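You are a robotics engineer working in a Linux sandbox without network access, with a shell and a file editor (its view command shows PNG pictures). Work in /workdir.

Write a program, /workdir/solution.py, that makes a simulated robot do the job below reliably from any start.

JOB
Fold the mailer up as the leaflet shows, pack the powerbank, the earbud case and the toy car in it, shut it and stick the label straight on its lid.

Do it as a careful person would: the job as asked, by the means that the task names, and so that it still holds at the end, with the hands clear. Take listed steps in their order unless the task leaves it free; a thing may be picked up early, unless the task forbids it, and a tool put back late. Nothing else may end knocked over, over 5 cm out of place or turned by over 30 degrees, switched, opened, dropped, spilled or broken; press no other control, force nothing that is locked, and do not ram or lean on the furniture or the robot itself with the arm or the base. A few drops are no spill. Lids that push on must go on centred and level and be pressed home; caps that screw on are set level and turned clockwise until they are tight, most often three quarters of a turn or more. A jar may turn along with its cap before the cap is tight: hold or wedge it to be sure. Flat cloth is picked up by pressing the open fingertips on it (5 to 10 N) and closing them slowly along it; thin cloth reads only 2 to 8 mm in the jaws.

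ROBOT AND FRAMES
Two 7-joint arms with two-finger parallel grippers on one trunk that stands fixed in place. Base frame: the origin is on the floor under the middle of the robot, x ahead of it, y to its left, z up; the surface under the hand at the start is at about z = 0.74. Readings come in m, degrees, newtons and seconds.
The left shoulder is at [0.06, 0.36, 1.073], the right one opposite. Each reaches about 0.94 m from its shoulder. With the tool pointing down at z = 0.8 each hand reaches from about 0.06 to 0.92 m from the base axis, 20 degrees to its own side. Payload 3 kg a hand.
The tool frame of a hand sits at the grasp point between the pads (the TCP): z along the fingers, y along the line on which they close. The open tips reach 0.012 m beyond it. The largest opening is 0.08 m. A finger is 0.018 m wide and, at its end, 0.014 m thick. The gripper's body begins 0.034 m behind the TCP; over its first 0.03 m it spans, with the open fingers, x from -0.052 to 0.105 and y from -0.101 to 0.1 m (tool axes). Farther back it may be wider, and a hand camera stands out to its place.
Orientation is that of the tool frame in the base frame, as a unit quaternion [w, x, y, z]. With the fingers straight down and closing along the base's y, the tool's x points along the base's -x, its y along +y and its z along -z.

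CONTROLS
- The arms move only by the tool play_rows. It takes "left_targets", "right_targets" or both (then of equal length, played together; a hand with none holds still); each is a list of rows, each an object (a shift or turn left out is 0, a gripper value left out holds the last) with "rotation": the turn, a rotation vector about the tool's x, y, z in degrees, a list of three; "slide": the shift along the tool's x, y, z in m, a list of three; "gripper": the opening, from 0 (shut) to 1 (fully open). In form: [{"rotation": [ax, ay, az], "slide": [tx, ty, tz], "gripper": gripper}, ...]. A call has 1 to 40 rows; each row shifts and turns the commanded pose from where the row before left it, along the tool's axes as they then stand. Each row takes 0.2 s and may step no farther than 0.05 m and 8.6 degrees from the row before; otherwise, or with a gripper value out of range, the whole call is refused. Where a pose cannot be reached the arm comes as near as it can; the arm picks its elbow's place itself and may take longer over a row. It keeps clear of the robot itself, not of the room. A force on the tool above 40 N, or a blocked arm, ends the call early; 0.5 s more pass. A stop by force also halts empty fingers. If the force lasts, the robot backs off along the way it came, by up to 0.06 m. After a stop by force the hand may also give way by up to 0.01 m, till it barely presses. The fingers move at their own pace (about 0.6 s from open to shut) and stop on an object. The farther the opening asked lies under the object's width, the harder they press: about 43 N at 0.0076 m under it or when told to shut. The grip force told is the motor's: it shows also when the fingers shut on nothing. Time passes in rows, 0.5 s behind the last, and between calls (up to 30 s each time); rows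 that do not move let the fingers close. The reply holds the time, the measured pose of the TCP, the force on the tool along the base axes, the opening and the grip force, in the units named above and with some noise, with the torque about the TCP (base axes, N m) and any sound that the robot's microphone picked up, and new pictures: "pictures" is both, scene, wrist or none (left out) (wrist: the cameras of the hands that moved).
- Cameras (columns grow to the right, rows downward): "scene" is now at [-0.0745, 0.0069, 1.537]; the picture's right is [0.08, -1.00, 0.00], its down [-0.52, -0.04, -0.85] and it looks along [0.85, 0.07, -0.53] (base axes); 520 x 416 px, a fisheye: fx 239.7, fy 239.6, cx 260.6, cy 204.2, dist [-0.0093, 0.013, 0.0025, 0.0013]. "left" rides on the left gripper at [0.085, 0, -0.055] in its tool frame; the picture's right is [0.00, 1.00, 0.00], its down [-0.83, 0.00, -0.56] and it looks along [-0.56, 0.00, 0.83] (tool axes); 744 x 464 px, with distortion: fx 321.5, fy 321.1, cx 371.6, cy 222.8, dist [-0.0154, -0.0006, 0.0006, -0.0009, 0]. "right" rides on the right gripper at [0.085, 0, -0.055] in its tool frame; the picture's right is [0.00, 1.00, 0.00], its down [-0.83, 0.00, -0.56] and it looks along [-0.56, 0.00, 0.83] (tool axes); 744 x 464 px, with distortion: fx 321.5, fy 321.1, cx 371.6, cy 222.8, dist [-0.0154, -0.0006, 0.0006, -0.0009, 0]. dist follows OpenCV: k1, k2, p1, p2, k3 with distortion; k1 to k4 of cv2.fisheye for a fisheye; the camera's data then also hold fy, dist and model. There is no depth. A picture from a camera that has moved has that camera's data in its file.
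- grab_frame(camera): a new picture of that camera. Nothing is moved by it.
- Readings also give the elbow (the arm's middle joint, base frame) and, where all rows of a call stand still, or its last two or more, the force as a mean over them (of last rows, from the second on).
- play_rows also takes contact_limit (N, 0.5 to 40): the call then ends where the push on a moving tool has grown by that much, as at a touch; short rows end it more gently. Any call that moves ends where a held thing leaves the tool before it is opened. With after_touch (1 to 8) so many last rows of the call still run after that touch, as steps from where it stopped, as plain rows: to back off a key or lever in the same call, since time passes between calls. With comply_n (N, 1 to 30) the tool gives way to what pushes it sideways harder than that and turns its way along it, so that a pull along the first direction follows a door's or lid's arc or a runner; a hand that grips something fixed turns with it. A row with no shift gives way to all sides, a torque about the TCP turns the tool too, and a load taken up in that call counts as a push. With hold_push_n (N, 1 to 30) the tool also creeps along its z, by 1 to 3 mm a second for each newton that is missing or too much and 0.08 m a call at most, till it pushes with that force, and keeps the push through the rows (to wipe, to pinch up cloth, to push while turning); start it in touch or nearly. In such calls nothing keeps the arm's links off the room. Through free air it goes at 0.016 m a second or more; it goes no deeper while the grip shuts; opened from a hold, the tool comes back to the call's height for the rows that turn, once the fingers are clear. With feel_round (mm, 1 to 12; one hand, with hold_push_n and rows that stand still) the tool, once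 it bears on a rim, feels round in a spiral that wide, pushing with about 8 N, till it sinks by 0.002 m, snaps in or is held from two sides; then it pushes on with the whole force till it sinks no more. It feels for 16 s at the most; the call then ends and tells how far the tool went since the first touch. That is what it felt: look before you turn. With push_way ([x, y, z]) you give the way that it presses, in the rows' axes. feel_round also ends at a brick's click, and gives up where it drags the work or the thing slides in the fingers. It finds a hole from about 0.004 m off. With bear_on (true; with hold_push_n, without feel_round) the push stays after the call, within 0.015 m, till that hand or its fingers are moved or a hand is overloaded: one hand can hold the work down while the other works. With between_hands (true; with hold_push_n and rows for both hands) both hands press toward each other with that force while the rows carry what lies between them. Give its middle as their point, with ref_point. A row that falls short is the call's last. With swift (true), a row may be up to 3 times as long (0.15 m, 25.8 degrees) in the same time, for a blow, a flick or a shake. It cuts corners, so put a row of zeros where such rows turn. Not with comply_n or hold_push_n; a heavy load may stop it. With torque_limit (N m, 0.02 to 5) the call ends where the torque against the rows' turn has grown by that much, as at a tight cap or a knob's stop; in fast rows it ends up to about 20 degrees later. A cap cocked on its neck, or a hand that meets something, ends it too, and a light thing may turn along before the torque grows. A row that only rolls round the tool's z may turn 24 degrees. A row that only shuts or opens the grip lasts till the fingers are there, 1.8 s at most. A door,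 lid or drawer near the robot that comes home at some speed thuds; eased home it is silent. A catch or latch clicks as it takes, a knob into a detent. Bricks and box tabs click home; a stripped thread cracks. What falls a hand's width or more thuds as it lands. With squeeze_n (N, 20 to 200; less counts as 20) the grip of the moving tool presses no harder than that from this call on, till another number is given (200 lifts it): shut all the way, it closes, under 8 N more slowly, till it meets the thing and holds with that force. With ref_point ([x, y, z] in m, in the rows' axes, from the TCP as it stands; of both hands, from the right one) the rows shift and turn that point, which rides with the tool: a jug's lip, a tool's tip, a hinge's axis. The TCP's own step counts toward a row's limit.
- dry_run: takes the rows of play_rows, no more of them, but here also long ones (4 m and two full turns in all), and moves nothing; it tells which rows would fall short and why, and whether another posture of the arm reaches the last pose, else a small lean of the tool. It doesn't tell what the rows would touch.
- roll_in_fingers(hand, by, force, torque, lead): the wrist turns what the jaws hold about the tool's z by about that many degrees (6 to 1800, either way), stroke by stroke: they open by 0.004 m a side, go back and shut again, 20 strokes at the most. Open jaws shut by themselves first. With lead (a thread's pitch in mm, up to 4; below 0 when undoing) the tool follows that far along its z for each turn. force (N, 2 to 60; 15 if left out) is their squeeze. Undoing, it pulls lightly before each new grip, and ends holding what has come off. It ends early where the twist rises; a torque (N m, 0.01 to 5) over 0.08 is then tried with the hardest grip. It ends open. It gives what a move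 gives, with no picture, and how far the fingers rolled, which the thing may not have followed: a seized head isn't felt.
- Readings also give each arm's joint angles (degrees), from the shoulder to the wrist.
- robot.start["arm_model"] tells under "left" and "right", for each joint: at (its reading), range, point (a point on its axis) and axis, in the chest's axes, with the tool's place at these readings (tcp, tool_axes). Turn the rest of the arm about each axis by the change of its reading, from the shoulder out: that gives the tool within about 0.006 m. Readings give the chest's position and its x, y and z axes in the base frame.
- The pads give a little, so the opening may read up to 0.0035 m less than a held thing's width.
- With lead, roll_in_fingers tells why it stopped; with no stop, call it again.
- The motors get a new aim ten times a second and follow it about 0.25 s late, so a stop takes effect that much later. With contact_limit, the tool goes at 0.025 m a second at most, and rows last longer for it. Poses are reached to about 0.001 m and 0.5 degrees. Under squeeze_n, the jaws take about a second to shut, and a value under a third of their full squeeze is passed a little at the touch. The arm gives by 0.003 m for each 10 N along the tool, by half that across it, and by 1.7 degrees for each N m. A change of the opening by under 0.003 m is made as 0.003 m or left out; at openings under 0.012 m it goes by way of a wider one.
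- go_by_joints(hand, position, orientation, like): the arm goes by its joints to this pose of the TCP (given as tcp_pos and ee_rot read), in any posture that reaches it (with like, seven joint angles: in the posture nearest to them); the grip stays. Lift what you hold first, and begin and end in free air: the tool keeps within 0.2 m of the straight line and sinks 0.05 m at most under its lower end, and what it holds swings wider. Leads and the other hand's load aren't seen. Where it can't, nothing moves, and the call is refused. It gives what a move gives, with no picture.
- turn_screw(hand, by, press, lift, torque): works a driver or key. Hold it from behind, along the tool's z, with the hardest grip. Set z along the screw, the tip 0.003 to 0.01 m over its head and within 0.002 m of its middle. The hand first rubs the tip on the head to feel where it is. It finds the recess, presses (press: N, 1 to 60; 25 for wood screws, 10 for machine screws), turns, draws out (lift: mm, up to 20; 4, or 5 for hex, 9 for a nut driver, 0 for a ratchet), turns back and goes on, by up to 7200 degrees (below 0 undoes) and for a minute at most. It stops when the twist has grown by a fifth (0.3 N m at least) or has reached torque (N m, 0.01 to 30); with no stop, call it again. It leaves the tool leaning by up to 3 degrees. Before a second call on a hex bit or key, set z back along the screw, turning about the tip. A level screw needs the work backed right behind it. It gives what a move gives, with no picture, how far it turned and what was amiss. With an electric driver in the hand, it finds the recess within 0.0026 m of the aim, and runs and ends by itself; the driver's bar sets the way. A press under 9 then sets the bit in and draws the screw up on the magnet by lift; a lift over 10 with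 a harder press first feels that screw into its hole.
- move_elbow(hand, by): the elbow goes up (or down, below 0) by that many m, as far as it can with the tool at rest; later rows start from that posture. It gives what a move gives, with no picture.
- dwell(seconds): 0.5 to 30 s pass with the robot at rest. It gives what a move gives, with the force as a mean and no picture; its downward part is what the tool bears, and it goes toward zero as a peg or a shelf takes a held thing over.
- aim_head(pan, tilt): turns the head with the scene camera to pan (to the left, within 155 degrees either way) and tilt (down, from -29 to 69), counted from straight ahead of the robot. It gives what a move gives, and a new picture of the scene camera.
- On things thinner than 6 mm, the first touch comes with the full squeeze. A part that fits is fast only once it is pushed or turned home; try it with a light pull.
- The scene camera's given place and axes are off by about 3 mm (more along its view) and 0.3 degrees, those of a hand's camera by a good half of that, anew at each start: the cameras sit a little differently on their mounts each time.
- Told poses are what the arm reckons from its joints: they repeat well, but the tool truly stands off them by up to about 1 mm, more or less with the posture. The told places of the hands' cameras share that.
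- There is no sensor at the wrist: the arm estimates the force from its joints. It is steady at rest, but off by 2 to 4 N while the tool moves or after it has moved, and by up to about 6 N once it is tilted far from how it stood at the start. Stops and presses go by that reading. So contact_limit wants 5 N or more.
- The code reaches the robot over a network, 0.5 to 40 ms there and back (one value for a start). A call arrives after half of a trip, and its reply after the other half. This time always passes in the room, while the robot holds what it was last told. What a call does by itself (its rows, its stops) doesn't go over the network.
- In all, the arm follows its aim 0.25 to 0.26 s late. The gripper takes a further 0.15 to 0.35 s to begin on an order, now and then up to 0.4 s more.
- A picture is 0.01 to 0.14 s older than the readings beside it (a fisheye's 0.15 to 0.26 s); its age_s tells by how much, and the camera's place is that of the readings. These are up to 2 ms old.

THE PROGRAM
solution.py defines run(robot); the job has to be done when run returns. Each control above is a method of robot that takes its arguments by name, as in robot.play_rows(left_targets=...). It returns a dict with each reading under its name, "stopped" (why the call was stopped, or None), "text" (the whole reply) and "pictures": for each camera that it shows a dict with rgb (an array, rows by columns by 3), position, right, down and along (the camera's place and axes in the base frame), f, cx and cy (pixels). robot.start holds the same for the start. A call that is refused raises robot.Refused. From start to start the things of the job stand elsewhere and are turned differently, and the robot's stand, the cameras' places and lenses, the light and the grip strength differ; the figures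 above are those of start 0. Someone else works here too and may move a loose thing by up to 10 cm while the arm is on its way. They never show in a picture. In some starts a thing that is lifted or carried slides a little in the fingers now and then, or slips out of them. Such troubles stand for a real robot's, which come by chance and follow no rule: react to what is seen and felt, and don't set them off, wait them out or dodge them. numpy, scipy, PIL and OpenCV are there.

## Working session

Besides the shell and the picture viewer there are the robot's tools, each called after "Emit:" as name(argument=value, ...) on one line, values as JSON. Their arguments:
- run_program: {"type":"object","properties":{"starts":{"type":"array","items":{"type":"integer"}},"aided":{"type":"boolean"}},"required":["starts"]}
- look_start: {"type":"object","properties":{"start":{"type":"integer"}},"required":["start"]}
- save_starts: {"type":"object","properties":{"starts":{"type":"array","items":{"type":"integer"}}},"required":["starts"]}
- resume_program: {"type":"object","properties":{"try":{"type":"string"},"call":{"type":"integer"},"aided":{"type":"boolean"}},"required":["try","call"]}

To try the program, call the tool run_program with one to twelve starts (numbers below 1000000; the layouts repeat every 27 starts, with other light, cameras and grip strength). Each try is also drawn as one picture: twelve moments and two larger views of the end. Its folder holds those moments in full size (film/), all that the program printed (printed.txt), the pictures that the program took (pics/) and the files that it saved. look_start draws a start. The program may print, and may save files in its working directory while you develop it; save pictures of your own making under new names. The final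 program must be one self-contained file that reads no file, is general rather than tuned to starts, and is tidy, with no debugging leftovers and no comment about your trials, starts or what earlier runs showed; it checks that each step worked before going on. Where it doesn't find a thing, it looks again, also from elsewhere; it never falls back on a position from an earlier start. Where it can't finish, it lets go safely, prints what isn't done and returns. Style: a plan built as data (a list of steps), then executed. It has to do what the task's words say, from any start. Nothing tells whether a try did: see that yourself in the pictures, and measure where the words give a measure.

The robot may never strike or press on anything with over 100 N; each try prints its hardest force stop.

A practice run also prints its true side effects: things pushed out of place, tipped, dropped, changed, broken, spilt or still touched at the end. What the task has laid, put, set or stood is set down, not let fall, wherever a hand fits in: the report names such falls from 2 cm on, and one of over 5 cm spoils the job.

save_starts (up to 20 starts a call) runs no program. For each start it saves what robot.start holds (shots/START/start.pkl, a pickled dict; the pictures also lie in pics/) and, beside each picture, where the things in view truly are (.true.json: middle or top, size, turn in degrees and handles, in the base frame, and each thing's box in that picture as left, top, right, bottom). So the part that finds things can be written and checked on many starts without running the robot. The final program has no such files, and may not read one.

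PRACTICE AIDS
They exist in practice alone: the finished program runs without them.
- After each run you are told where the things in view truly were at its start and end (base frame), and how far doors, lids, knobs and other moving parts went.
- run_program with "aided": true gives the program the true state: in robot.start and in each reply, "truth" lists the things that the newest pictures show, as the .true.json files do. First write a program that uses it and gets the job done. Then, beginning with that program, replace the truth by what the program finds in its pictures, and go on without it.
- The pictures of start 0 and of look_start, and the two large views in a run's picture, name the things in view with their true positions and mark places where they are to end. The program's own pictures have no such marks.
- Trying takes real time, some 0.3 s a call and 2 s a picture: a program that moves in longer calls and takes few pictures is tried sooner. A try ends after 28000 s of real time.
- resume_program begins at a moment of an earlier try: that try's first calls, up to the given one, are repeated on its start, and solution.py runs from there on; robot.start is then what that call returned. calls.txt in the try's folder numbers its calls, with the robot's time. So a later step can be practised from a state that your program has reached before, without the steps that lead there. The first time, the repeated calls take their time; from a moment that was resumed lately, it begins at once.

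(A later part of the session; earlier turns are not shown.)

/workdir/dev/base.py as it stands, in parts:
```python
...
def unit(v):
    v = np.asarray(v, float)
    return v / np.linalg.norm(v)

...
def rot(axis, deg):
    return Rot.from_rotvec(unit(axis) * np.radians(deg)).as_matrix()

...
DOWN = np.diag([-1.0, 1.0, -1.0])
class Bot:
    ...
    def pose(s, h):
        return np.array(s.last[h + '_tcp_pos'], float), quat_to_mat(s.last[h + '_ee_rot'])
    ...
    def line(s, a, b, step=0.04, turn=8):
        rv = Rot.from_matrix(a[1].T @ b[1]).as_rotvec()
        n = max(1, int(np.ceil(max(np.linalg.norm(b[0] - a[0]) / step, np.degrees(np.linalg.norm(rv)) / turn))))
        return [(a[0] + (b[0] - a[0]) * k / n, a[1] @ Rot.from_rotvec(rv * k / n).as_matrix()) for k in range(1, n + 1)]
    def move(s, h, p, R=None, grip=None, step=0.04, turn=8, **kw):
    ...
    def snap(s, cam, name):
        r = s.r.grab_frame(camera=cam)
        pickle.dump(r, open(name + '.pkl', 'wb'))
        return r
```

```bash
cd /workdir; ls -R runs/003_start0; cat runs/003_start0/printed.txt | cut -c1-260; cat runs/003_start0/calls.txt | cut -c1-200
```

```text
runs/003_start0:
calls.txt
feeder.pkl
film
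film.png
leaf1.pkl
leaf2.pkl
pics
printed.txt
solution.py
top1.pkl
top2.pkl

runs/003_start0/film:
00_0s.png
01_0s.png
02_5s.png
03_5s.png
04_5s.png
05_5s.png
06_11s.png
07_11s.png
08_11s.png
09_11s.png
10_11s.png
11_11s.png

runs/003_start0/pics:
000_left.json
000_left.png
000_right.json
000_right.png
000_scene.json
000_scene.png
003_left.json
003_left.png
006_left.json
006_left.png
008_left.json
008_left.png
010_left.json
010_left.png
013_right.json
013_right.png
clock: 2.1
left_tcp_pos: [0.585, 0.3759, 1.0667]
left_ee_rot: [0.0, 0.0, 1.0, 0.0]
left_ft_force: [0.1, 0.8, -1.6]
left_ft_torque: [-0.11, 0.01, 0.01]
left_width: 0.0799
left_grip_force: 0.0
left_joint angles: [-1.5, -3.5, -0.2, 123.4, 0.0, 60.2, -1.7]
left_elbow: [0.1232, 0.3618, 1.393]
right_tcp_pos: [0.45, -0.3, 1.0501]
right_ee_rot: [0.0, 0.0, 1.0, 0.002]
right_ft_force: [-0.5, 1.3, -1.4]
right_ft_torque: [-0.26, -0.04, -0.02]
right_width: 0.0799
right_grip_force: 0.0
right_joint angles: [15.7, -25.8, -6.8, 148.1, -3.3, 57.5, 11.4]
right_elbow: [0.001, -0.387, 1.393]
right joints allow a turn about the tool's z of: [160.0, -270.0]
chest position: [0.0001, 0.0002, 1.0728]
chest axes: [[1.0, -0.0001, -0.0002], [0.0001, 1.0, -0.0002], [0.0002, 0.0002, 1.0]]
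head pan, tilt: [4.5, 31.7]
clock: 4.1
left_tcp_pos: [0.7805, 0.2004, 0.9707]
left_ee_rot: [0.214, -0.003, 0.977, 0.0]
left_ft_force: [-0.1, 3.0, -0.2]
left_ft_torque: [-0.17, 0.11, -0.05]
left_width: 0.0799
left_grip_force: 0.1
left_joint angles: [11.9, 29.4, 0.9, 100.5, -12.9, 26.5, 23.2]
left_elbow: [0.2819, 0.3119, 1.308]
right_tcp_pos: [0.4496, -0.3, 1.0503]
right_ee_rot: [0.0, 0.0, 1.0, 0.0]
right_ft_force: [0.3, 0.9, -0.7]
right_ft_torque: [-0.24, 0.17, -0.02]
right_width: 0.0799
right_grip_force: 0.0
right_joint angles: [15.7, -25.7, -6.6, 148.0, -3.4, 57.6, 11.6]
right_elbow: [0.002, -0.3858, 1.393]
left joints allow a turn about the tool's z of: [260.0, -130.0]
chest position: [-0.0003, 0.0001, 1.0728]
chest axes: [[1.0, 0.0, 0.0002], [0.0, 1.0, -0.0001], [-0.0002, 0.0001, 1.0]]
head pan, tilt: [4.5, 31.7]
dict_keys(['stopped', 'text', 'taken', 'truth', 'pictures'])
taken
{'name': 'mailer', 'centre': [0.527, 0.054, 0.741], 'size': [0.206, 0.118, 0.003], 'yaw': -97.0, 'tilt': 0, 'foot_top_z': [0.74, 0.743]}
{'name': 'powerbank', 'centre': [0.527, 0.433, 0.75], 'size': [0.078, 0.036, 0.021], 'yaw': -22.0, 'tilt': 0, 'foot_top_z': [0.74, 0.761]}
{'name': 'mailer inside', 'top': [0.531, 0.054, 0.743], 'size': [0.162, 0.091], 'yaw': -97.0}
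{'name': 'earbud case', 'centre': [0.737, 0.475, 0.751], 'size': [0.058, 0.044, 0.023], 'yaw': -149.0, 'tilt': 0, 'foot_top_z': [0.74, 0.763]}
{'name': 'toy car', 'centre': [0.771, 0.349, 0.752], 'size': [0.07, 0.03, 0.024], 'yaw': 1.0, 'tilt': 0, 'foot_top_z': [0.74, 0.763]}
{'name': 'label', 'centre': [0.581, -0.261, 0.815], 'size': [0.062, 0.086, 0.0], 'yaw': -106.0, 'tilt': 0, 'foot_top_z': [0.814, 0.816]}
{'name': 'mailer left lid wing', 'centre': [0.719, 0.148, 0.741], 'handles': [[0.734, 0.169, 0.741]], 'moves': 'turns', 'axis': [0.99, -0.12, 0.0], 'pivot': [0.714, 0.125, 0.741], 'now': 0.0, 'shut_open': [90.0, 0.0]}
{'name': 'leaflet', 'centre': [0.988, 0.191, 0.873], 'size': [0.42, 0.193, 0.265], 'yaw': -101.0, 'tilt': 0, 'foot_top_z': [0.74, 1.005]}
{'name': 'mailer left back ear', 'centre': [0.63, 0.169, 0.741], 'handles': [[0.629, 0.19, 0.741]], 'moves': 'turns', 'axis': [0.99, -0.12, 0.0], 'pivot': [0.629, 0.143, 0.741], 'now': 0.0, 'shut_open': [90.0, 0.0]}
{'name': 'mailer tuck flap', 'centre': [0.79, 0.023, 0.741], 'handles': [[0.81, 0.021, 0.741]], 'moves': 'turns', 'axis': [-0.12, -0.99, 0.0], 'pivot': [0.762, 0.027, 0.741], 'now': -0.0, 'shut_open': [90.0, 0.0]}
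{'name': 'mailer lid', 'centre': [0.705, 0.033, 0.741], 'moves': 'turns', 'axis': [-0.12, -0.99, 0.0], 'pivot': [0.648, 0.04, 0.741], 'now': -0.0, 'shut_open': [90.0, 0.0]}
{'name': 'mailer back wall', 'centre': [0.617, 0.044, 0.741], 'moves': 'turns', 'axis': [-0.12, -0.99, 0.0], 'pivot': [0.585, 0.047, 0.741], 'now': -0.0, 'shut_open': [90.0, 0.0]}
{'name': 'label feeder', 'centre': [0.619, -0.271, 0.777], 'size': [0.12, 0.118, 0.075], 'yaw': -106.0, 'tilt': 0, 'foot_top_z': [0.74, 0.815]}
{'name': 'mailer left wall top', 'centre': [0.547, 0.223, 0.741], 'moves': 'turns', 'axis': [0.99, -0.12, 0.0], 'pivot': [0.546, 0.219, 0.741], 'now': 0.0, 'shut_open': [90.0, 0.0]}
{'name': 'mailer left inner wall', 'centre': [0.551, 0.257, 0.741], 'handles': [[0.553, 0.28, 0.741]], 'moves': 'turns', 'axis': [0.99, -0.12, 0.0], 'pivot': [0.547, 0.226, 0.741], 'now': 0.0, 'shut_open': [90.0, 0.0]}
{'name': 'mailer left outer wall', 'centre': [0.543, 0.188, 0.741], 'moves': 'turns', 'axis': [0.99, -0.12, 0.0], 'pivot': [0.539, 0.157, 0.741], 'now': -0.0, 'shut_open': [90.0, 0.0]}
{'name': 'mailer', 'centre': [0.527, 0.054, 0.741], 'size': [0.206, 0.118, 0.003], 'yaw': -97.0, 'tilt': 0, 'foot_top_z': [0.74, 0.743]}
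{'name': 'powerbank', 'centre': [0.527, 0.433, 0.75], 'size': [0.078, 0.036, 0.021], 'yaw': -22.0, 'tilt': 0, 'foot_top_z': [0.74, 0.761]}
{'name': 'mailer inside', 'top': [0.531, 0.054, 0.743], 'size': [0.162, 0.091], 'yaw': -97.0}
{'name': 'earbud case', 'centre': [0.737, 0.475, 0.751], 'size': [0.058, 0.044, 0.023], 'yaw': -149.0, 'tilt': 0, 'foot_top_z': [0.74, 0.763]}
{'name': 'toy car', 'centre': [0.771, 0.349, 0.752], 'size': [0.07, 0.03, 0.024], 'yaw': 1.0, 'tilt': 0, 'foot_top_z': [0.74, 0.763]}
{'name': 'label', 'centre': [0.581, -0.261, 0.815], 'size': [0.062, 0.086, 0.0], 'yaw': -106.0, 'tilt': 0, 'foot_top_z': [0.814, 0.816]}
{'name': 'mailer front wall', 'centre': [0.437, 0.065, 0.741], 'moves': 'turns', 'axis': [0.12, 0.99, 0.0], 'pivot': [0.468, 0.061, 0.741], 'now': 0.0, 'shut_open': [90.0, 0.0]}
{'name': 'mailer back wall', 'centre': [0.617, 0.044, 0.741], 'moves': 'turns', 'axis': [-0.12, -0.99, 0.0], 'pivot': [0.585, 0.047, 0.741], 'now': -0.0, 'shut_open': [90.0, 0.0]}
{'name': 'mailer right outer wall', 'centre': [0.511, -0.08, 0.741], 'moves': 'turns', 'axis': [-0.99, 0.12, 0.0], 'pivot': [0.515, -0.048, 0.741], 'now': -0.0, 'shut_open': [90.0, 0.0]}
{'name': 'mailer right front ear', 'centre': [0.424, -0.061, 0.741], 'handles': [[0.425, -0.082, 0.741]], 'moves': 'turns', 'axis': [-0.99, 0.12, 0.0], 'pivot': [0.425, -0.034, 0.741], 'now': -0.0, 'shut_open': [90.0, 0.0]}
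{'name': 'mailer left outer wall', 'centre': [0.543, 0.188, 0.741], 'moves': 'turns', 'axis': [0.99, -0.12, 0.0], 'pivot': [0.539, 0.157, 0.741], 'now': -0.0, 'shut_open': [90.0, 0.0]}
{'name': 'mailer left front ear', 'centre': [0.453, 0.19, 0.741], 'handles': [[0.459, 0.21, 0.741]], 'moves': 'turns', 'axis': [0.99, -0.12, 0.0], 'pivot': [0.448, 0.164, 0.741], 'now': -0.0, 'shut_open': [90.0, 0.0]}
{'name': 'label feeder', 'centre': [0.619, -0.271, 0.777], 'size': [0.12, 0.118, 0.075], 'yaw': -106.0, 'tilt': 0, 'foot_top_z': [0.74, 0.815]}
{'name': 'mailer right wall top', 'centre': [0.507, -0.114, 0.741], 'moves': 'turns', 'axis': [-0.99, 0.12, 0.0], 'pivot': [0.508, -0.111, 0.741], 'now': 0.0, 'shut_open': [90.0, 0.0]}
{'name': 'mailer right back ear', 'centre': [0.601, -0.081, 0.741], 'handles': [[0.594, -0.102, 0.741]], 'moves': 'turns', 'axis': [-0.99, 0.12, 0.0], 'pivot': [0.606, -0.056, 0.741], 'now': 0.0, 'shut_open': [90.0, 0.0]}
{'name': 'mailer left back ear', 'centre': [0.63, 0.169, 0.741], 'handles': [[0.629, 0.19, 0.741]], 'moves': 'turns', 'axis': [0.99, -0.12, 0.0], 'pivot': [0.629, 0.143, 0.741], 'now': 0.0, 'shut_open': [90.0, 0.0]}
{'name': 'mailer', 'centre': [0.527, 0.054, 0.741], 'size': [0.206, 0.118, 0.003], 'yaw': -97.0, 'tilt': 0, 'foot_top_z': [0.74, 0.743]}
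{'name': 'powerbank', 'centre': [0.527, 0.433, 0.75], 'size': [0.078, 0.036, 0.021], 'yaw': -22.0, 'tilt': 0, 'foot_top_z': [0.74, 0.761]}
{'name': 'mailer inside', 'top': [0.531, 0.054, 0.743], 'size': [0.162, 0.091], 'yaw': -97.0}
{'name': 'earbud case', 'centre': [0.737, 0.475, 0.751], 'size': [0.058, 0.044, 0.023], 'yaw': -149.0, 'tilt': 0, 'foot_top_z': [0.74, 0.763]}
{'name': 'toy car', 'centre': [0.771, 0.349, 0.752], 'size': [0.07, 0.03, 0.024], 'yaw': 1.0, 'tilt': 0, 'foot_top_z': [0.74, 0.763]}
{'name': 'label', 'centre': [0.581, -0.261, 0.815], 'size': [0.062, 0.086, 0.0], 'yaw': -106.0, 'tilt': 0, 'foot_top_z': [0.814, 0.816]}
{'name': 'mailer back wall', 'centre': [0.617, 0.044, 0.741], 'moves': 'turns', 'axis': [-0.12, -0.99, 0.0], 'pivot': [0.585, 0.047, 0.741], 'now': -0.0, 'shut_open': [90.0, 0.0]}
{'name': 'mailer lid', 'centre': [0.705, 0.033, 0.741], 'moves': 'turns', 'axis': [-0.12, -0.99, 0.0], 'pivot': [0.648, 0.04, 0.741], 'now': -0.0, 'shut_open': [90.0, 0.0]}
{'name': 'mailer left lid wing', 'centre': [0.719, 0.148, 0.741], 'handles': [[0.734, 0.169, 0.741]], 'moves': 'turns', 'axis': [0.99, -0.12, 0.0], 'pivot': [0.714, 0.125, 0.741], 'now': 0.0, 'shut_open': [90.0, 0.0]}
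{'name': 'mailer left back ear', 'centre': [0.63, 0.169, 0.741], 'handles': [[0.629, 0.19, 0.741]], 'moves': 'turns', 'axis': [0.99, -0.12, 0.0], 'pivot': [0.629, 0.143, 0.741], 'now': 0.0, 'shut_open': [90.0, 0.0]}
{'name': 'mailer tuck flap', 'centre': [0.79, 0.023, 0.741], 'handles': [[0.81, 0.021, 0.741]], 'moves': 'turns', 'axis': [-0.12, -0.99, 0.0], 'pivot': [0.762, 0.027, 0.741], 'now': -0.0, 'shut_open': [90.0, 0.0]}
{'name': 'mailer right lid wing', 'centre': [0.692, -0.081, 0.741], 'handles': [[0.702, -0.105, 0.741]], 'moves': 'turns', 'axis': [-0.99, 0.12, 0.0], 'pivot': [0.693, -0.058, 0.741], 'now': 0.0, 'shut_open': [90.0, 0.0]}
{'name': 'mailer right back ear', 'centre': [0.601, -0.081, 0.741], 'handles': [[0.594, -0.102, 0.741]], 'moves': 'turns', 'axis': [-0.99, 0.12, 0.0], 'pivot': [0.606, -0.056, 0.741], 'now': 0.0, 'shut_open': [90.0, 0.0]}
{'name': 'label feeder', 'centre': [0.619, -0.271, 0.777], 'size': [0.12, 0.118, 0.075], 'yaw': -106.0, 'tilt': 0, 'foot_top_z': [0.74, 0.815]}
{'name': 'mailer left outer wall', 'centre': [0.543, 0.188, 0.741], 'moves': 'turns', 'axis': [0.99, -0.12, 0.0], 'pivot': [0.539, 0.157, 0.741], 'now': -0.0, 'shut_open': [90.0, 0.0]}
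{'name': 'mailer right outer wall', 'centre': [0.511, -0.08, 0.741], 'moves': 'turns', 'axis': [-0.99, 0.12, 0.0], 'pivot': [0.515, -0.048, 0.741], 'now': -0.0, 'shut_open': [90.0, 0.0]}
1 2.1 s play_rows
2 4.1 s play_rows
3 4.1 s grab_frame
4 5.4 s play_rows
5 5.4 s grab_frame
6 7.5 s play_rows
7 7.5 s grab_frame
8 9.3 s play_rows
9 9.3 s grab_frame
10 11.2 s play_rows
11 11.2 s grab_frame
```

View /workdir/runs/003_start0/film.png

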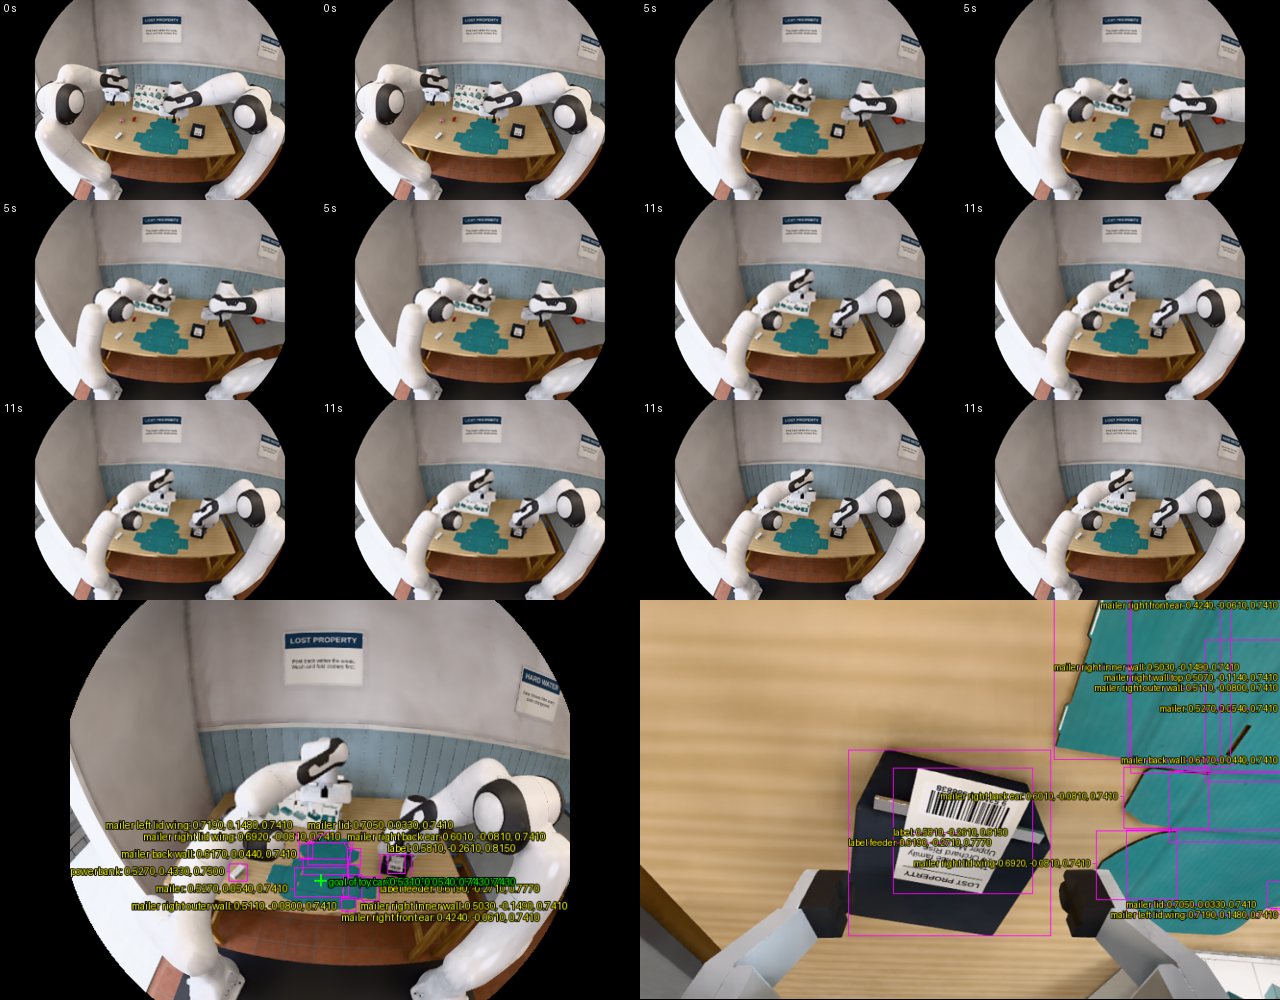

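```bash
cd /workdir; python3 -c "
import cv2,numpy as np
a=cv2.imread('runs/003_start0/pics/003_left.png')[::-1,::-1]
cv2.imwrite('v/a.png',cv2.resize(a,None,fx=2.2,fy=2.2,interpolation=cv2.INTER_CUBIC))
a=cv2.imread('runs/003_start0/pics/008_left.png')[::-1,::-1]
b=cv2.imread('runs/003_start0/pics/010_left.png')[::-1,::-1]
cv2.imwrite('v/b.png',cv2.resize(np.vstack([b,a]),None,fx=1.5,fy=1.5,interpolation=cv2.INTER_CUBIC))
"
```

```text
(no output)
```

View /workdir/v/a.png

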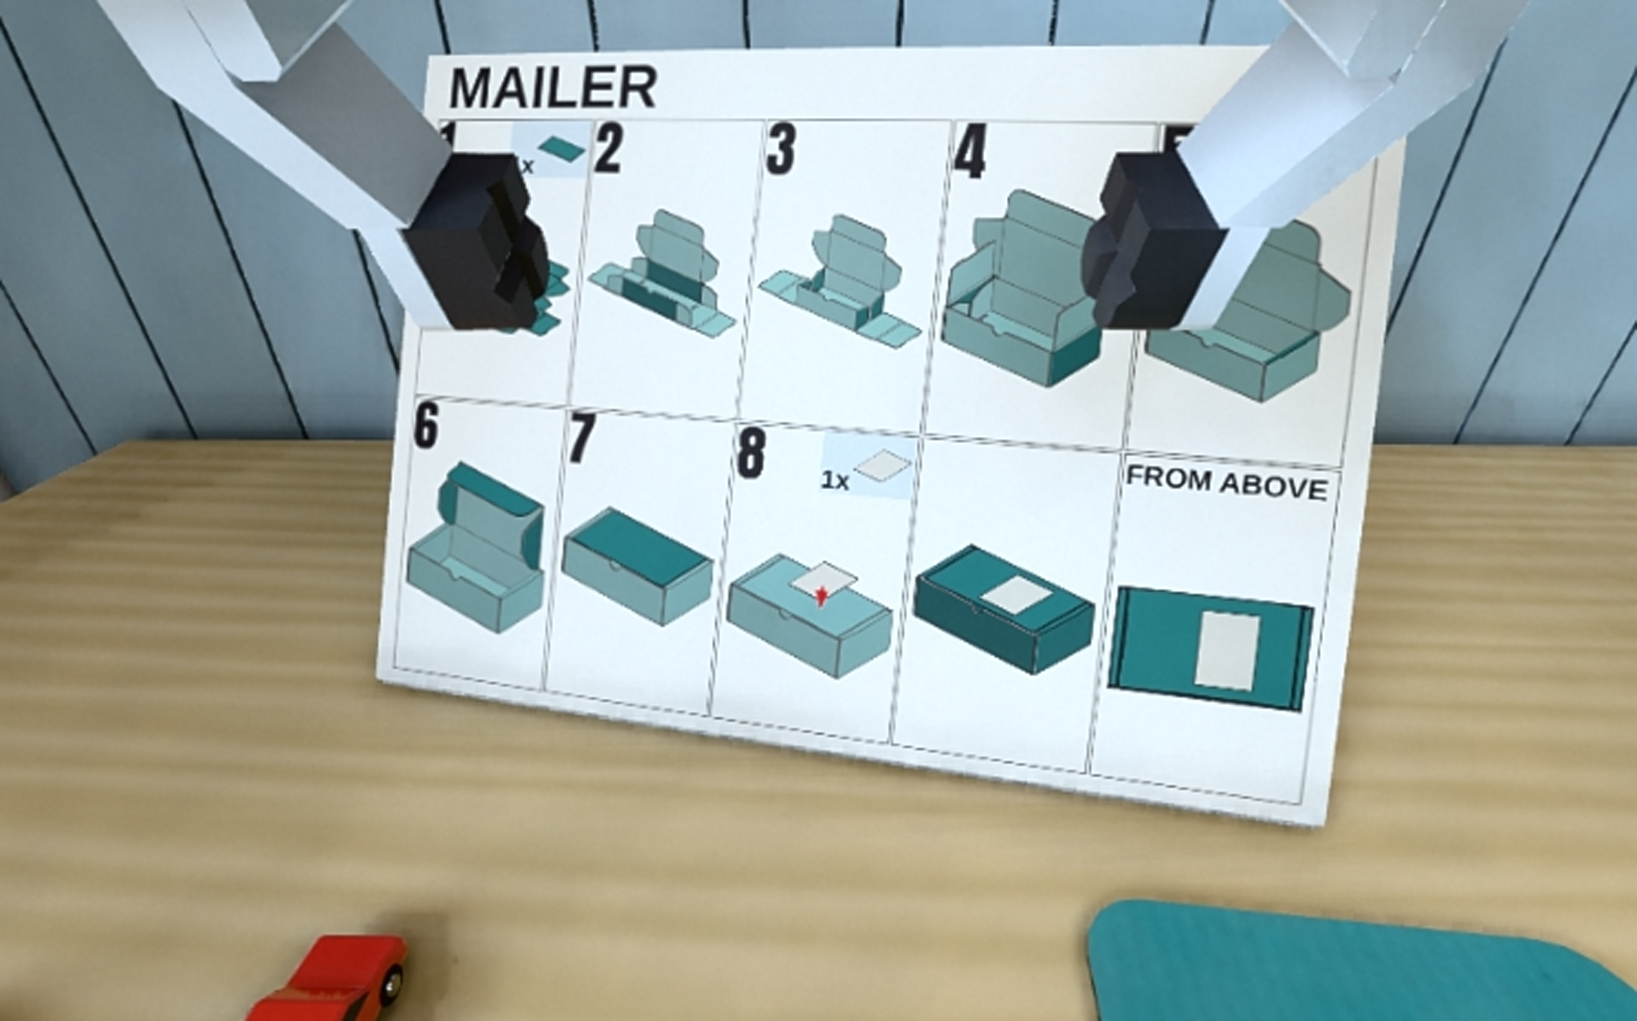

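View /workdir/v/b.png

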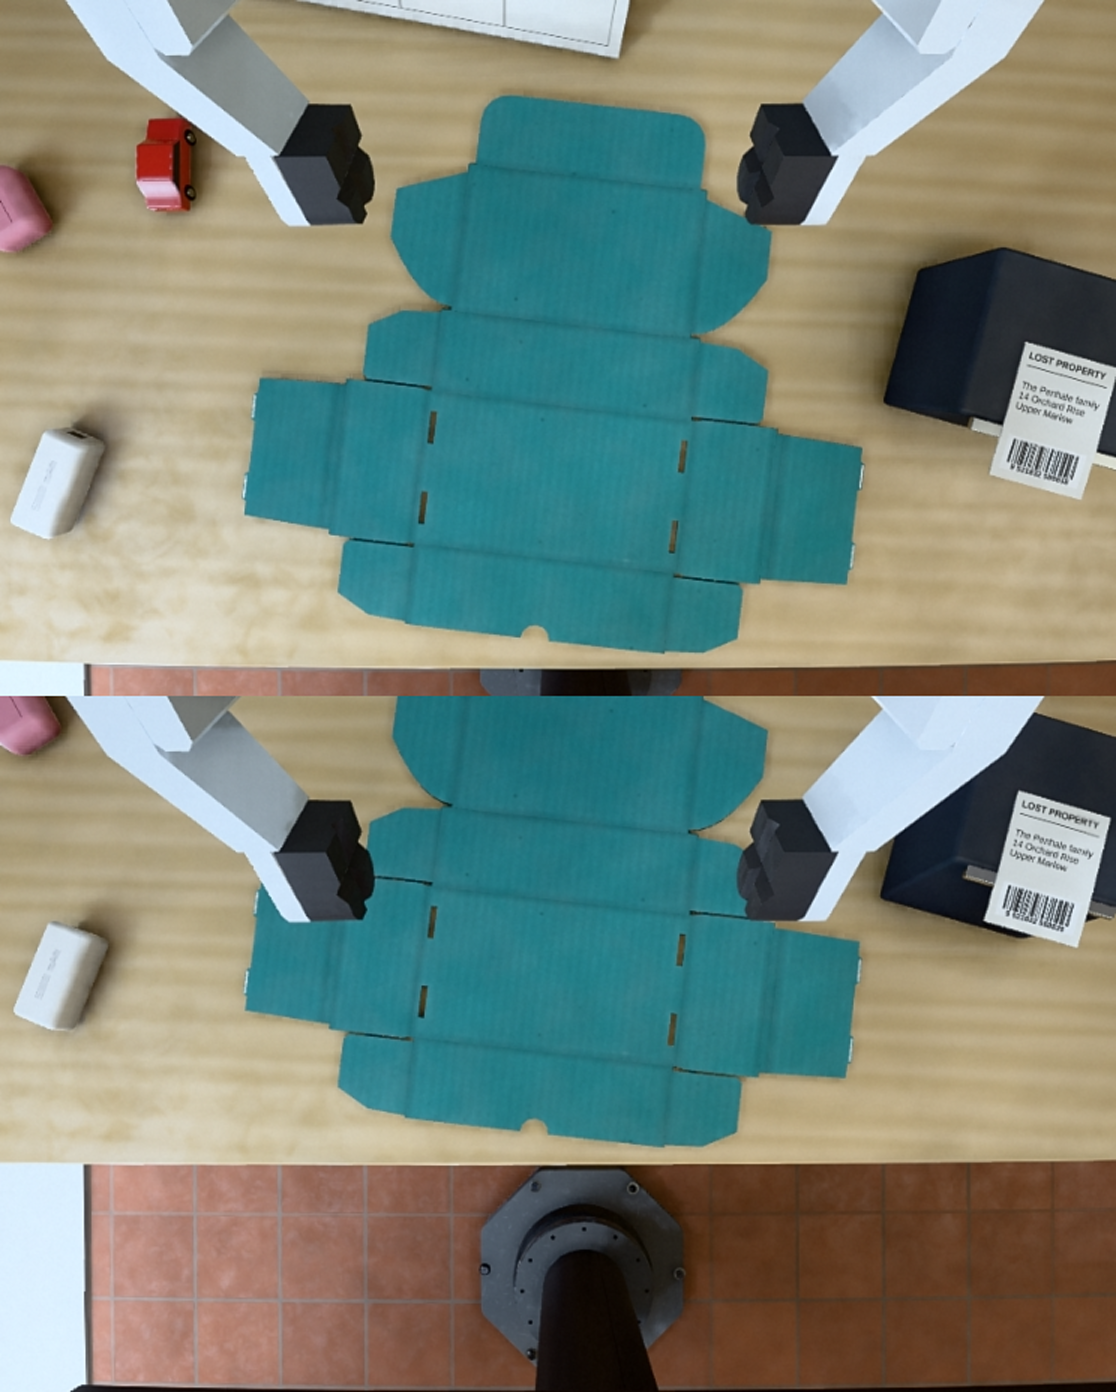

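```bash
cd /workdir; cat > dev/vis.py <<'EOF'
import numpy as np, cv2, pickle, json
def project(pic, P):
    P = np.asarray(P, float)
    d = P - pic['position']
    x, y, z = d @ np.asarray(pic['right']), d @ np.asarray(pic['down']), d @ np.asarray(pic['along'])
    k = pic['dist']
    if pic['model'] == 'fisheye':
        r = np.hypot(x, y) + 1e-12
        t = np.arctan2(r, z); t2 = t * t
        s = t * (1 + t2 * (k[0] + t2 * (k[1] + t2 * (k[2] + t2 * k[3])))) / r
        a, b = x * s, y * s
    else:
        z = np.maximum(z, 1e-4)
        x, y = x / z, y / z
        r2 = np.minimum(x * x + y * y, 4)
        s = 1 + r2 * (k[0] + r2 * (k[1] + r2 * k[4]))
        a = x * s + 2 * k[2] * x * y + k[3] * (r2 + 2 * x * x)
        b = y * s + k[2] * (r2 + 2 * y * y) + 2 * k[3] * x * y
    return np.stack([pic['f'] * a + pic['cx'], pic['fy'] * b + pic['cy']], -1)
def ortho(pic, c, yaw, z, ur, vr, res):
    u = np.array([np.cos(np.radians(yaw)), np.sin(np.radians(yaw)), 0]); v = np.array([-u[1], u[0], 0])
    U, V = np.meshgrid(np.arange(ur[0], ur[1], res), np.arange(vr[1], vr[0], -res))
    P = np.array([c[0], c[1], z]) + U[..., None] * u + V[..., None] * v
    m = project(pic, P).astype(np.float32)
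    return cv2.remap(np.ascontiguousarray(pic['rgb']), m[..., 0], m[..., 1], cv2.INTER_CUBIC)
def loadpic(path):
    p = json.load(open(path.replace('.png', '.json')))
    p['rgb'] = cv2.imread(path)[..., ::-1].copy()
    for k in ('position', 'right', 'down', 'along', 'dist'): p[k] = np.array(p[k])
    return p
EOF
python3 -c "
import sys; sys.path.insert(0,'dev')
from vis import *
r=pickle.load(open('runs/003_start0/top2.pkl','rb'))
pic=r['pictures']['left']
res=0.0004
o=ortho(pic,[0.5268,0.0542],-96.7,0.743,(-0.26,0.26),(-0.14,0.32),res)[...,::-1].copy()
for u in range(-240,260,20):
    x=int((u/1000+0.26)/res); cv2.line(o,(x,0),(x,8),(0,0,0),1); cv2.putText(o,str(u),(x-12,20),0,0.35,(0,0,0),1)
    for v in range(-120,320,20):
        y=int((0.32-v/1000)/res); cv2.circle(o,(x,y),1,(0,0,255),-1)
        if u==-240: cv2.putText(o,str(v),(2,y+4),0,0.35,(0,0,0),1)
cv2.imwrite('v/a.png',o)
T={}
for n in ['top1','top2','leaf1']:
    for t in pickle.load(open(f'runs/003_start0/{n}.pkl','rb'))['truth']: T[t['name']]=t
# average over all starts
import collections
acc=collections.defaultdict(list)
for i in range(27):
    T={}
    for c in ['scene','left','right']:
        for t in json.load(open(f'shots/{i}/pics/000_{c}.true.json'))['things']: T[t['name']]=t
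    c=np.array(T['mailer']['centre']); y=np.radians(T['mailer']['yaw']); M=np.array([[np.cos(y),np.sin(y),0],[-np.sin(y),np.cos(y),0]])
    for n,t in T.items():
        if 'pivot' in t: acc[n].append(np.r_[M@(t['pivot']-c),M@(t['centre']-c),M@(t.get('handles',[c])[0]-c)]*1000)
for n in sorted(acc): print(n,len(acc[n]),np.mean(acc[n],0).round(1))
"
```

```text
mailer back wall 20 [ 0.  59.   0.1 90.6  0.   0. ]
mailer front wall 16 [ -0.  -59.    0.  -90.3   0.    0. ]
mailer left back ear 11 [ -99.6   91.3 -126.1   89.4 -146.7   85.6]
mailer left front ear 13 [ -99.8  -91.3 -125.9  -89.3 -146.9  -85.4]
mailer left inner wall 15 [-1.730e+02  2.000e-01 -2.042e+02  2.000e-01 -2.274e+02  2.000e-01]
mailer left lid wing 9 [ -91.7  177.9 -114.9  180.1 -137.4  192.3]
mailer left outer wall 12 [-1.032e+02 -1.000e-01 -1.351e+02 -2.000e-01  0.000e+00  0.000e+00]
mailer left wall top 15 [-166.1    0.3 -169.8    0.2    0.     0. ]
mailer lid 16 [  0.  122.    0.  179.4   0.    0. ]
mailer right back ear 23 [100.1  91.1 126.3  89.1 147.   85.1]
mailer right front ear 16 [100.  -91.3 126.3 -89.2 147.  -85.3]
mailer right inner wall 18 [ 1.731e+02  0.000e+00  2.041e+02  1.000e-01  2.274e+02 -0.000e+00]
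mailer right lid wing 18 [ 92.1 177.7 115.5 179.9 138.1 192. ]
mailer right outer wall 23 [ 1.032e+02 -1.000e-01  1.350e+02 -0.000e+00  0.000e+00  0.000e+00]
mailer right wall top 21 [ 1.663e+02 -1.000e-01  1.699e+02 -1.000e-01  0.000e+00  0.000e+00]
mailer tuck flap 10 [ 1.000e-01  2.365e+02 -1.000e-01  2.648e+02  1.000e-01  2.847e+02]
```

View /workdir/v/a.png

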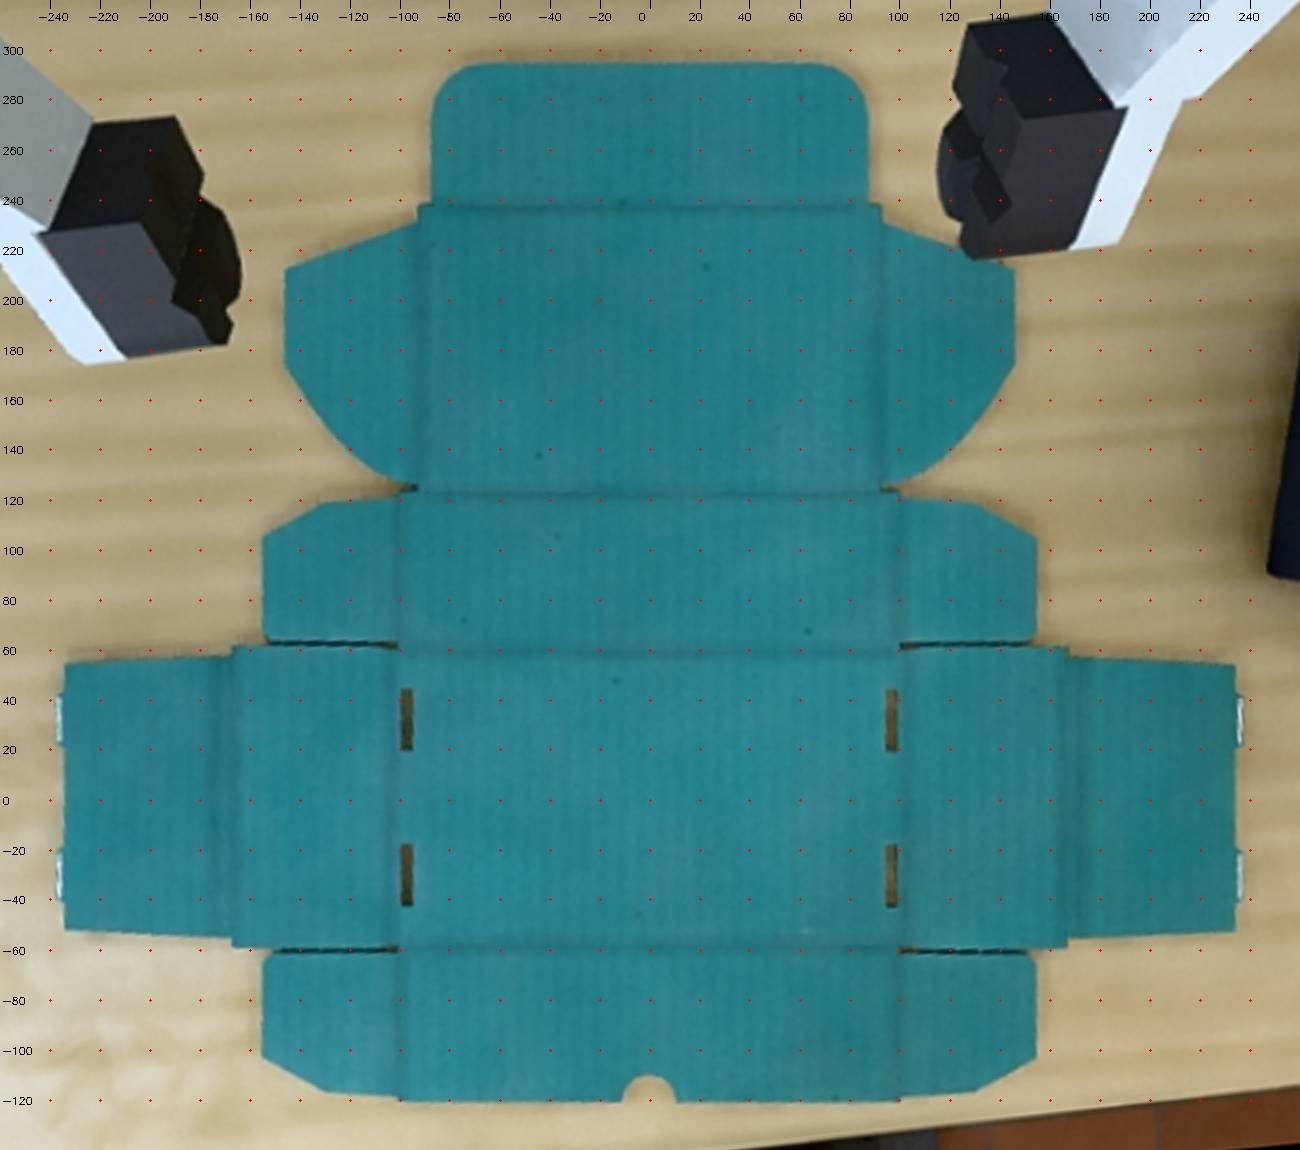

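```bash
cd /workdir; cat >> dev/base.py <<'EOF'
    def path(s, h, poses, grip=None, **kw):
        a = s.cmd[h]
        full = []
        for b in poses:
            b = (np.array(b[0], float), b[1])
            full += s.line(a, b); a = b
        rows = s.rows(s.cmd[h], full, grip)
        for i in range(0, len(rows), 40):
            s.last = s.r.play_rows(**{h + '_targets': rows[i:i + 40]}, **kw)
            if s.last['stopped']:
                print('STOP', s.last['stopped'])
                s.cmd[h] = s.pose(h)
                return s.last
        s.cmd[h] = b
        return s.last
    def truth(s, cam='scene', show=True, tag=''):
        r = s.r.grab_frame(camera=cam)
        T = {t['name']: t for t in r['truth']}
        if show:
            print(tag, 't=%.1f' % s.last['clock'], {n[7:]: t['now'] for n, t in T.items() if 'now' in t}, [T['mailer'][k] for k in ('centre', 'yaw', 'tilt')] if 'mailer' in T else '')
        return T

class Fr:
    def __init__(s, c, yaw, z=0.74):
        s.o = np.array([c[0], c[1], z]); s.R = rot(Z, yaw)
    def p(s, u, v, w): return s.o + s.R @ np.array([u, v, w]) / 1000
    def loc(s, p): return (s.R.T @ (np.array(p) - s.o) * 1000).round(1)
    def tool(s, z, x):
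        z = unit(z); x = np.array(x, float); x = unit(x - z * (x @ z))
        return s.R @ np.stack([x, np.cross(z, x), z], 1)
EOF
cat > dev/e2.py <<'EOF'
import time
def run(robot):
    b = Bot(robot)
    t0 = time.time()
    T = {t['name']: t for t in robot.start['truth']}
    F = Fr(T['mailer']['centre'], T['mailer']['yaw'])
    W = Fr([0, 0], 0, 0)
    b.move('right', [0.5, -0.12, 0.9], DOWN, grip=0.5)
    b.move('left', [0.5, 0.03, 0.96], W.tool([0, 0, -1], [0, 1, 0]))
    b.move('left', [0.5, 0.03, 0.99], W.tool([0, -0.83, -0.56], [0, 1, 0]))
    print(b.last['text'])
    b.snap('left', 'h1')
    b.move('right', [0.5, -0.12, 0.9], W.tool([0, 0, -1], [0, -1, 0]))
    b.snap('left', 'h2')
    print(b.last['text'])
    b.move('right', [0.5, -0.03, 0.93], grip=0)
    b.move('right', [0.5, -0.03, 0.93], grip=0)
    b.snap('left', 'h3')
    b.move('right', [0.5, -0.15, 0.93], DOWN)
    b.move('left', F.p(-20, 60, 120), F.tool([0, 0, -1], [0, 1, 0]), grip=0)
    b.move('left', F.p(-20, 45, 22))
    r = b.move('left', F.p(-20, 45, 10), step=0.002, contact_limit=6)
    print(r['text'])
    r = b.last = robot.play_rows(left_targets=[{}] * 4, hold_push_n=12, bear_on=True)
    print(r['text'])
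    b.cmd['left'] = b.pose('left')
    R = F.tool([0, 0, -1], [0, -1, 0])
    b.move('right', F.p(45, -138, 60), R)
    b.move('right', F.p(45, -138, 18), R)
    r = b.move('right', F.p(45, -138, 8), step=0.001, contact_limit=6)
    print(r['text'])
    b.move('right', F.p(45, -138, 12.6))
    def st(): print(F.loc(b.last['right_tcp_pos']), b.last['right_ft_force'], F.loc(b.last['left_tcp_pos']), b.last['left_ft_force'], b.last['clock'], round(time.time() - t0))
    st()
    for v in (-133, -132, -131, -130, -129):
        b.move('right', F.p(45, v, 12.6)); st()
    for a in (5, 10, 20, 30, 40, 50):
        b.move('right', F.p(45, -59 - 9 - 61 * np.cos(np.radians(a)), 12.6 + 61 * np.sin(np.radians(a))), step=0.004); st()
        b.truth('right')
    b.move('right', F.p(45, -150, 60), step=0.01); st()
    b.truth('right')
    b.last = robot.dwell(seconds=10); st()
    b.truth('right')
EOF
cat dev/base.py dev/e2.py > solution.py
```

```text
(no output)
```

Emit:
run_program(starts=[2], aided=true)

```text
start 2: the program ran to its end; ended at 53 s after 39 calls; force stops 0; side effects: post box is still touched; picture: runs/004_start2/film.png
truly, at the start (base frame, m): mailer middle [0.576, -0.048, 0.741], turned -89.0 degrees; powerbank middle [0.841, 0.239, 0.75], turned 125.0 degrees; mailer inside top [0.58, -0.048, 0.743], turned -89.0 degrees; earbud case middle [0.83, 0.375, 0.751], turned -156.0 degrees; toy car middle [0.583, 0.295, 0.752], turned 51.0 degrees; label middle [0.713, -0.383, 0.815], turned -96.0 degrees; mailer right inner wall middle [0.579, -0.252, 0.741], turned to 0.0 degrees (shut 90.0, open 0.0); mailer right wall top middle [0.578, -0.218, 0.741], turned to 0.0 degrees (shut 90.0, open 0.0); mailer right outer wall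 middle [0.578, -0.183, 0.741], turned to -0.0 degrees (shut 90.0, open 0.0); mailer right front ear middle [0.489, -0.176, 0.741], turned to -0.0 degrees (shut 90.0, open 0.0); mailer left inner wall middle [0.572, 0.156, 0.741], turned to 0.0 degrees (shut 90.0, open 0.0); mailer right back ear middle [0.667, -0.173, 0.741], turned to 0.0 degrees (shut 90.0, open 0.0); mailer left wall top middle [0.573, 0.122, 0.741], turned to 0.0 degrees (shut 90.0, open 0.0); mailer left outer wall middle [0.573, 0.087, 0.741], turned to -0.0 degrees (shut 90.0, open 0.0); label feeder middle [0.752, -0.387, 0.777], turned -96.0 degrees; mailer left back ear middle [0.663, 0.079, 0.741], turned to 0.0 degrees (shut 90.0, open 0.0)
truly, at the end (base frame, m): mailer middle [0.576, -0.049, 0.741], turned -89.0 degrees; powerbank middle [0.841, 0.239, 0.75], turned 125.0 degrees; mailer inside top [0.58, -0.049, 0.743], turned -89.0 degrees; earbud case middle [0.83, 0.375, 0.751], turned -156.0 degrees; toy car middle [0.583, 0.295, 0.752], turned 51.0 degrees; label middle [0.713, -0.383, 0.815], turned -96.0 degrees; mailer back wall middle [0.667, -0.047, 0.741], turned to 0.0 degrees (shut 90.0, open 0.0); mailer left back ear middle [0.664, 0.079, 0.742], turned to 0.0 degrees (shut 90.0, open 0.0); mailer left outer wall middle [0.574, 0.086, 0.742], turned to 0.0 degrees (shut 90.0, open 0.0); mailer lid middle [0.756, -0.046, 0.741], turned to -0.0 degrees (shut 90.0, open 0.0); mailer front wall middle [0.486, -0.05, 0.742], turned to 0.0 degrees (shut 90.0, open 0.0); mailer right back ear middle [0.668, -0.174, 0.742], turned to 0.0 degrees (shut 90.0, open 0.0); mailer left wall top middle [0.574, 0.121, 0.742], turned to -0.0 degrees (shut 90.0, open 0.0); mailer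 right outer wall middle [0.579, -0.184, 0.742], turned to 0.0 degrees (shut 90.0, open 0.0); mailer left front ear middle [0.485, 0.076, 0.742], turned to 0.0 degrees (shut 90.0, open 0.0); mailer left inner wall middle [0.573, 0.155, 0.742], turned to -0.0 degrees (shut 90.0, open 0.0)
truly, parts that move: mailer right inner wall turns from 90 (shut) to 0 (open) degrees: 0 at the start, 0 to 0 on the way, 0 at the end; mailer right wall top turns from 90 (shut) to 0 (open) degrees: 0 at the start, 0 to 0 on the way, 0 at the end; mailer right outer wall turns from 90 (shut) to 0 (open) degrees: -0 at the start, -0 to -0 on the way, 0 at the end; mailer right front ear turns from 90 (shut) to 0 (open) degrees: -0 at the start, -0 to -0 on the way, -0 at the end; mailer left inner wall turns from 90 (shut) to 0 (open) degrees: 0 at the start, 0 to 0 on the way, -0 at the end; mailer right back ear turns from 90 (shut) to 0 (open) degrees: 0 at the start, 0 to 0 on the way, 0 at the end; mailer left wall top turns from 90 (shut) to 0 (open) degrees: 0 at the start, 0 to 0 on the way, -0 at the end; mailer left outer wall turns from 90 (shut) to 0 (open) degrees: -0 at the start, -0 to -0 on the way, 0 at the end
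l top': -0.0, 'right outer wall': 0.0, 'left lid wing': 0.0, 'left front ear': 0.0} [[0.576, -0.049, 0.741], -89.0, 0]
[ 94.3 -82.6 187.5] [1.7, 0.7, -2.1] [-19.4  46.1  15.1] [-1.4, 0.1, 10.7] 36.4 37
 t=36.4 {'back wall': 0.0, 'left back ear': 0.0, 'left outer wall': 0.0, 'lid': -0.0, 'front wall': 0.0, 'right back ear': 0.0, 'left wall top': -0.0, 'right outer wall': 0.0, 'left lid wing': 0.0, 'left front ear': 0.0} [[0.576, -0.049, 0.741], -89.0, 0]
[ 94.  -79.5 198. ] [0.8, 1.8, -0.2] [-19.4  46.1  15.1] [-2.5, 1.3, 12.4] 37.5 39
 t=37.5 {'back wall': 0.0, 'left back ear': 0.0, 'left outer wall': 0.0, 'lid': -0.0, 'front wall': 0.0, 'right back ear': 0.0, 'left wall top': -0.0, 'right outer wall': 0.0, 'left lid wing': 0.0, 'left front ear': 0.0} [[0.576, -0.049, 0.741], -89.0, 0]
[ 94.3 -75.  207.2] [1.7, 0.3, -1.2] [-19.4  46.1  15.1] [-2.8, 1.3, 13.5] 38.7 42
 t=38.7 {'back wall': 0.0, 'left back ear': 0.0, 'left outer wall': 0.0, 'lid': -0.0, 'front wall': 0.0, 'right back ear': 0.0, 'left wall top': -0.0, 'right outer wall': 0.0, 'left lid wing': 0.0, 'left front ear': 0.0} [[0.576, -0.049, 0.741], -89.0, 0]
[ 93.6 -68.9 216.5] [0.3, 0.8, -1.0] [-19.2  46.3  15.2] [-2.1, 0.6, 11.6] 39.8 44
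 t=39.8 {'back wall': 0.0, 'left back ear': 0.0, 'left outer wall': 0.0, 'lid': -0.0, 'front wall': 0.0, 'right back ear': 0.0, 'left wall top': -0.0, 'right outer wall': 0.0, 'left lid wing': 0.0, 'left front ear': 0.0} [[0.576, -0.049, 0.741], -89.0, 0]
[ 94.2 -61.6 223.2] [0.9, 0.9, -0.6] [-19.2  46.3  15.2] [-2.1, 0.8, 11.7] 41.0 46
 t=41.0 {'back wall': 0.0, 'left back ear': 0.0, 'left outer wall': 0.0, 'lid': -0.0, 'front wall': 0.0, 'right back ear': 0.0, 'left wall top': -0.0, 'right outer wall': 0.0, 'left lid wing': 0.0, 'left front ear': 0.0} [[0.576, -0.049, 0.741], -89.0, 0]
[  93.5 -105.   224.6] [0.6, -0.4, -1.4] [-19.2  46.3  15.2] [-2.8, 1.2, 13.7] 42.5 49
 t=42.5 {'back wall': 0.0, 'left back ear': 0.0, 'left outer wall': 0.0, 'lid': -0.0, 'front wall': 0.0, 'right back ear': 0.0, 'left wall top': -0.0, 'right outer wall': 0.0, 'left lid wing': 0.0, 'left front ear': 0.0} [[0.576, -0.049, 0.741], -89.0, 0]
[  93.4 -104.8  224.6] [0.6, -0.5, -1.4] [-19.2  46.3  15.2] [-1.8, 0.4, 11.5] 53.0 62
 t=53.0 {'back wall': 0.0, 'left back ear': 0.0, 'left outer wall': 0.0, 'lid': -0.0, 'front wall': 0.0, 'right back ear': 0.0, 'left wall top': -0.0, 'right outer wall': 0.0, 'left lid wing': 0.0, 'left front ear': 0.0} [[0.576, -0.049, 0.741], -89.0, 0]
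```

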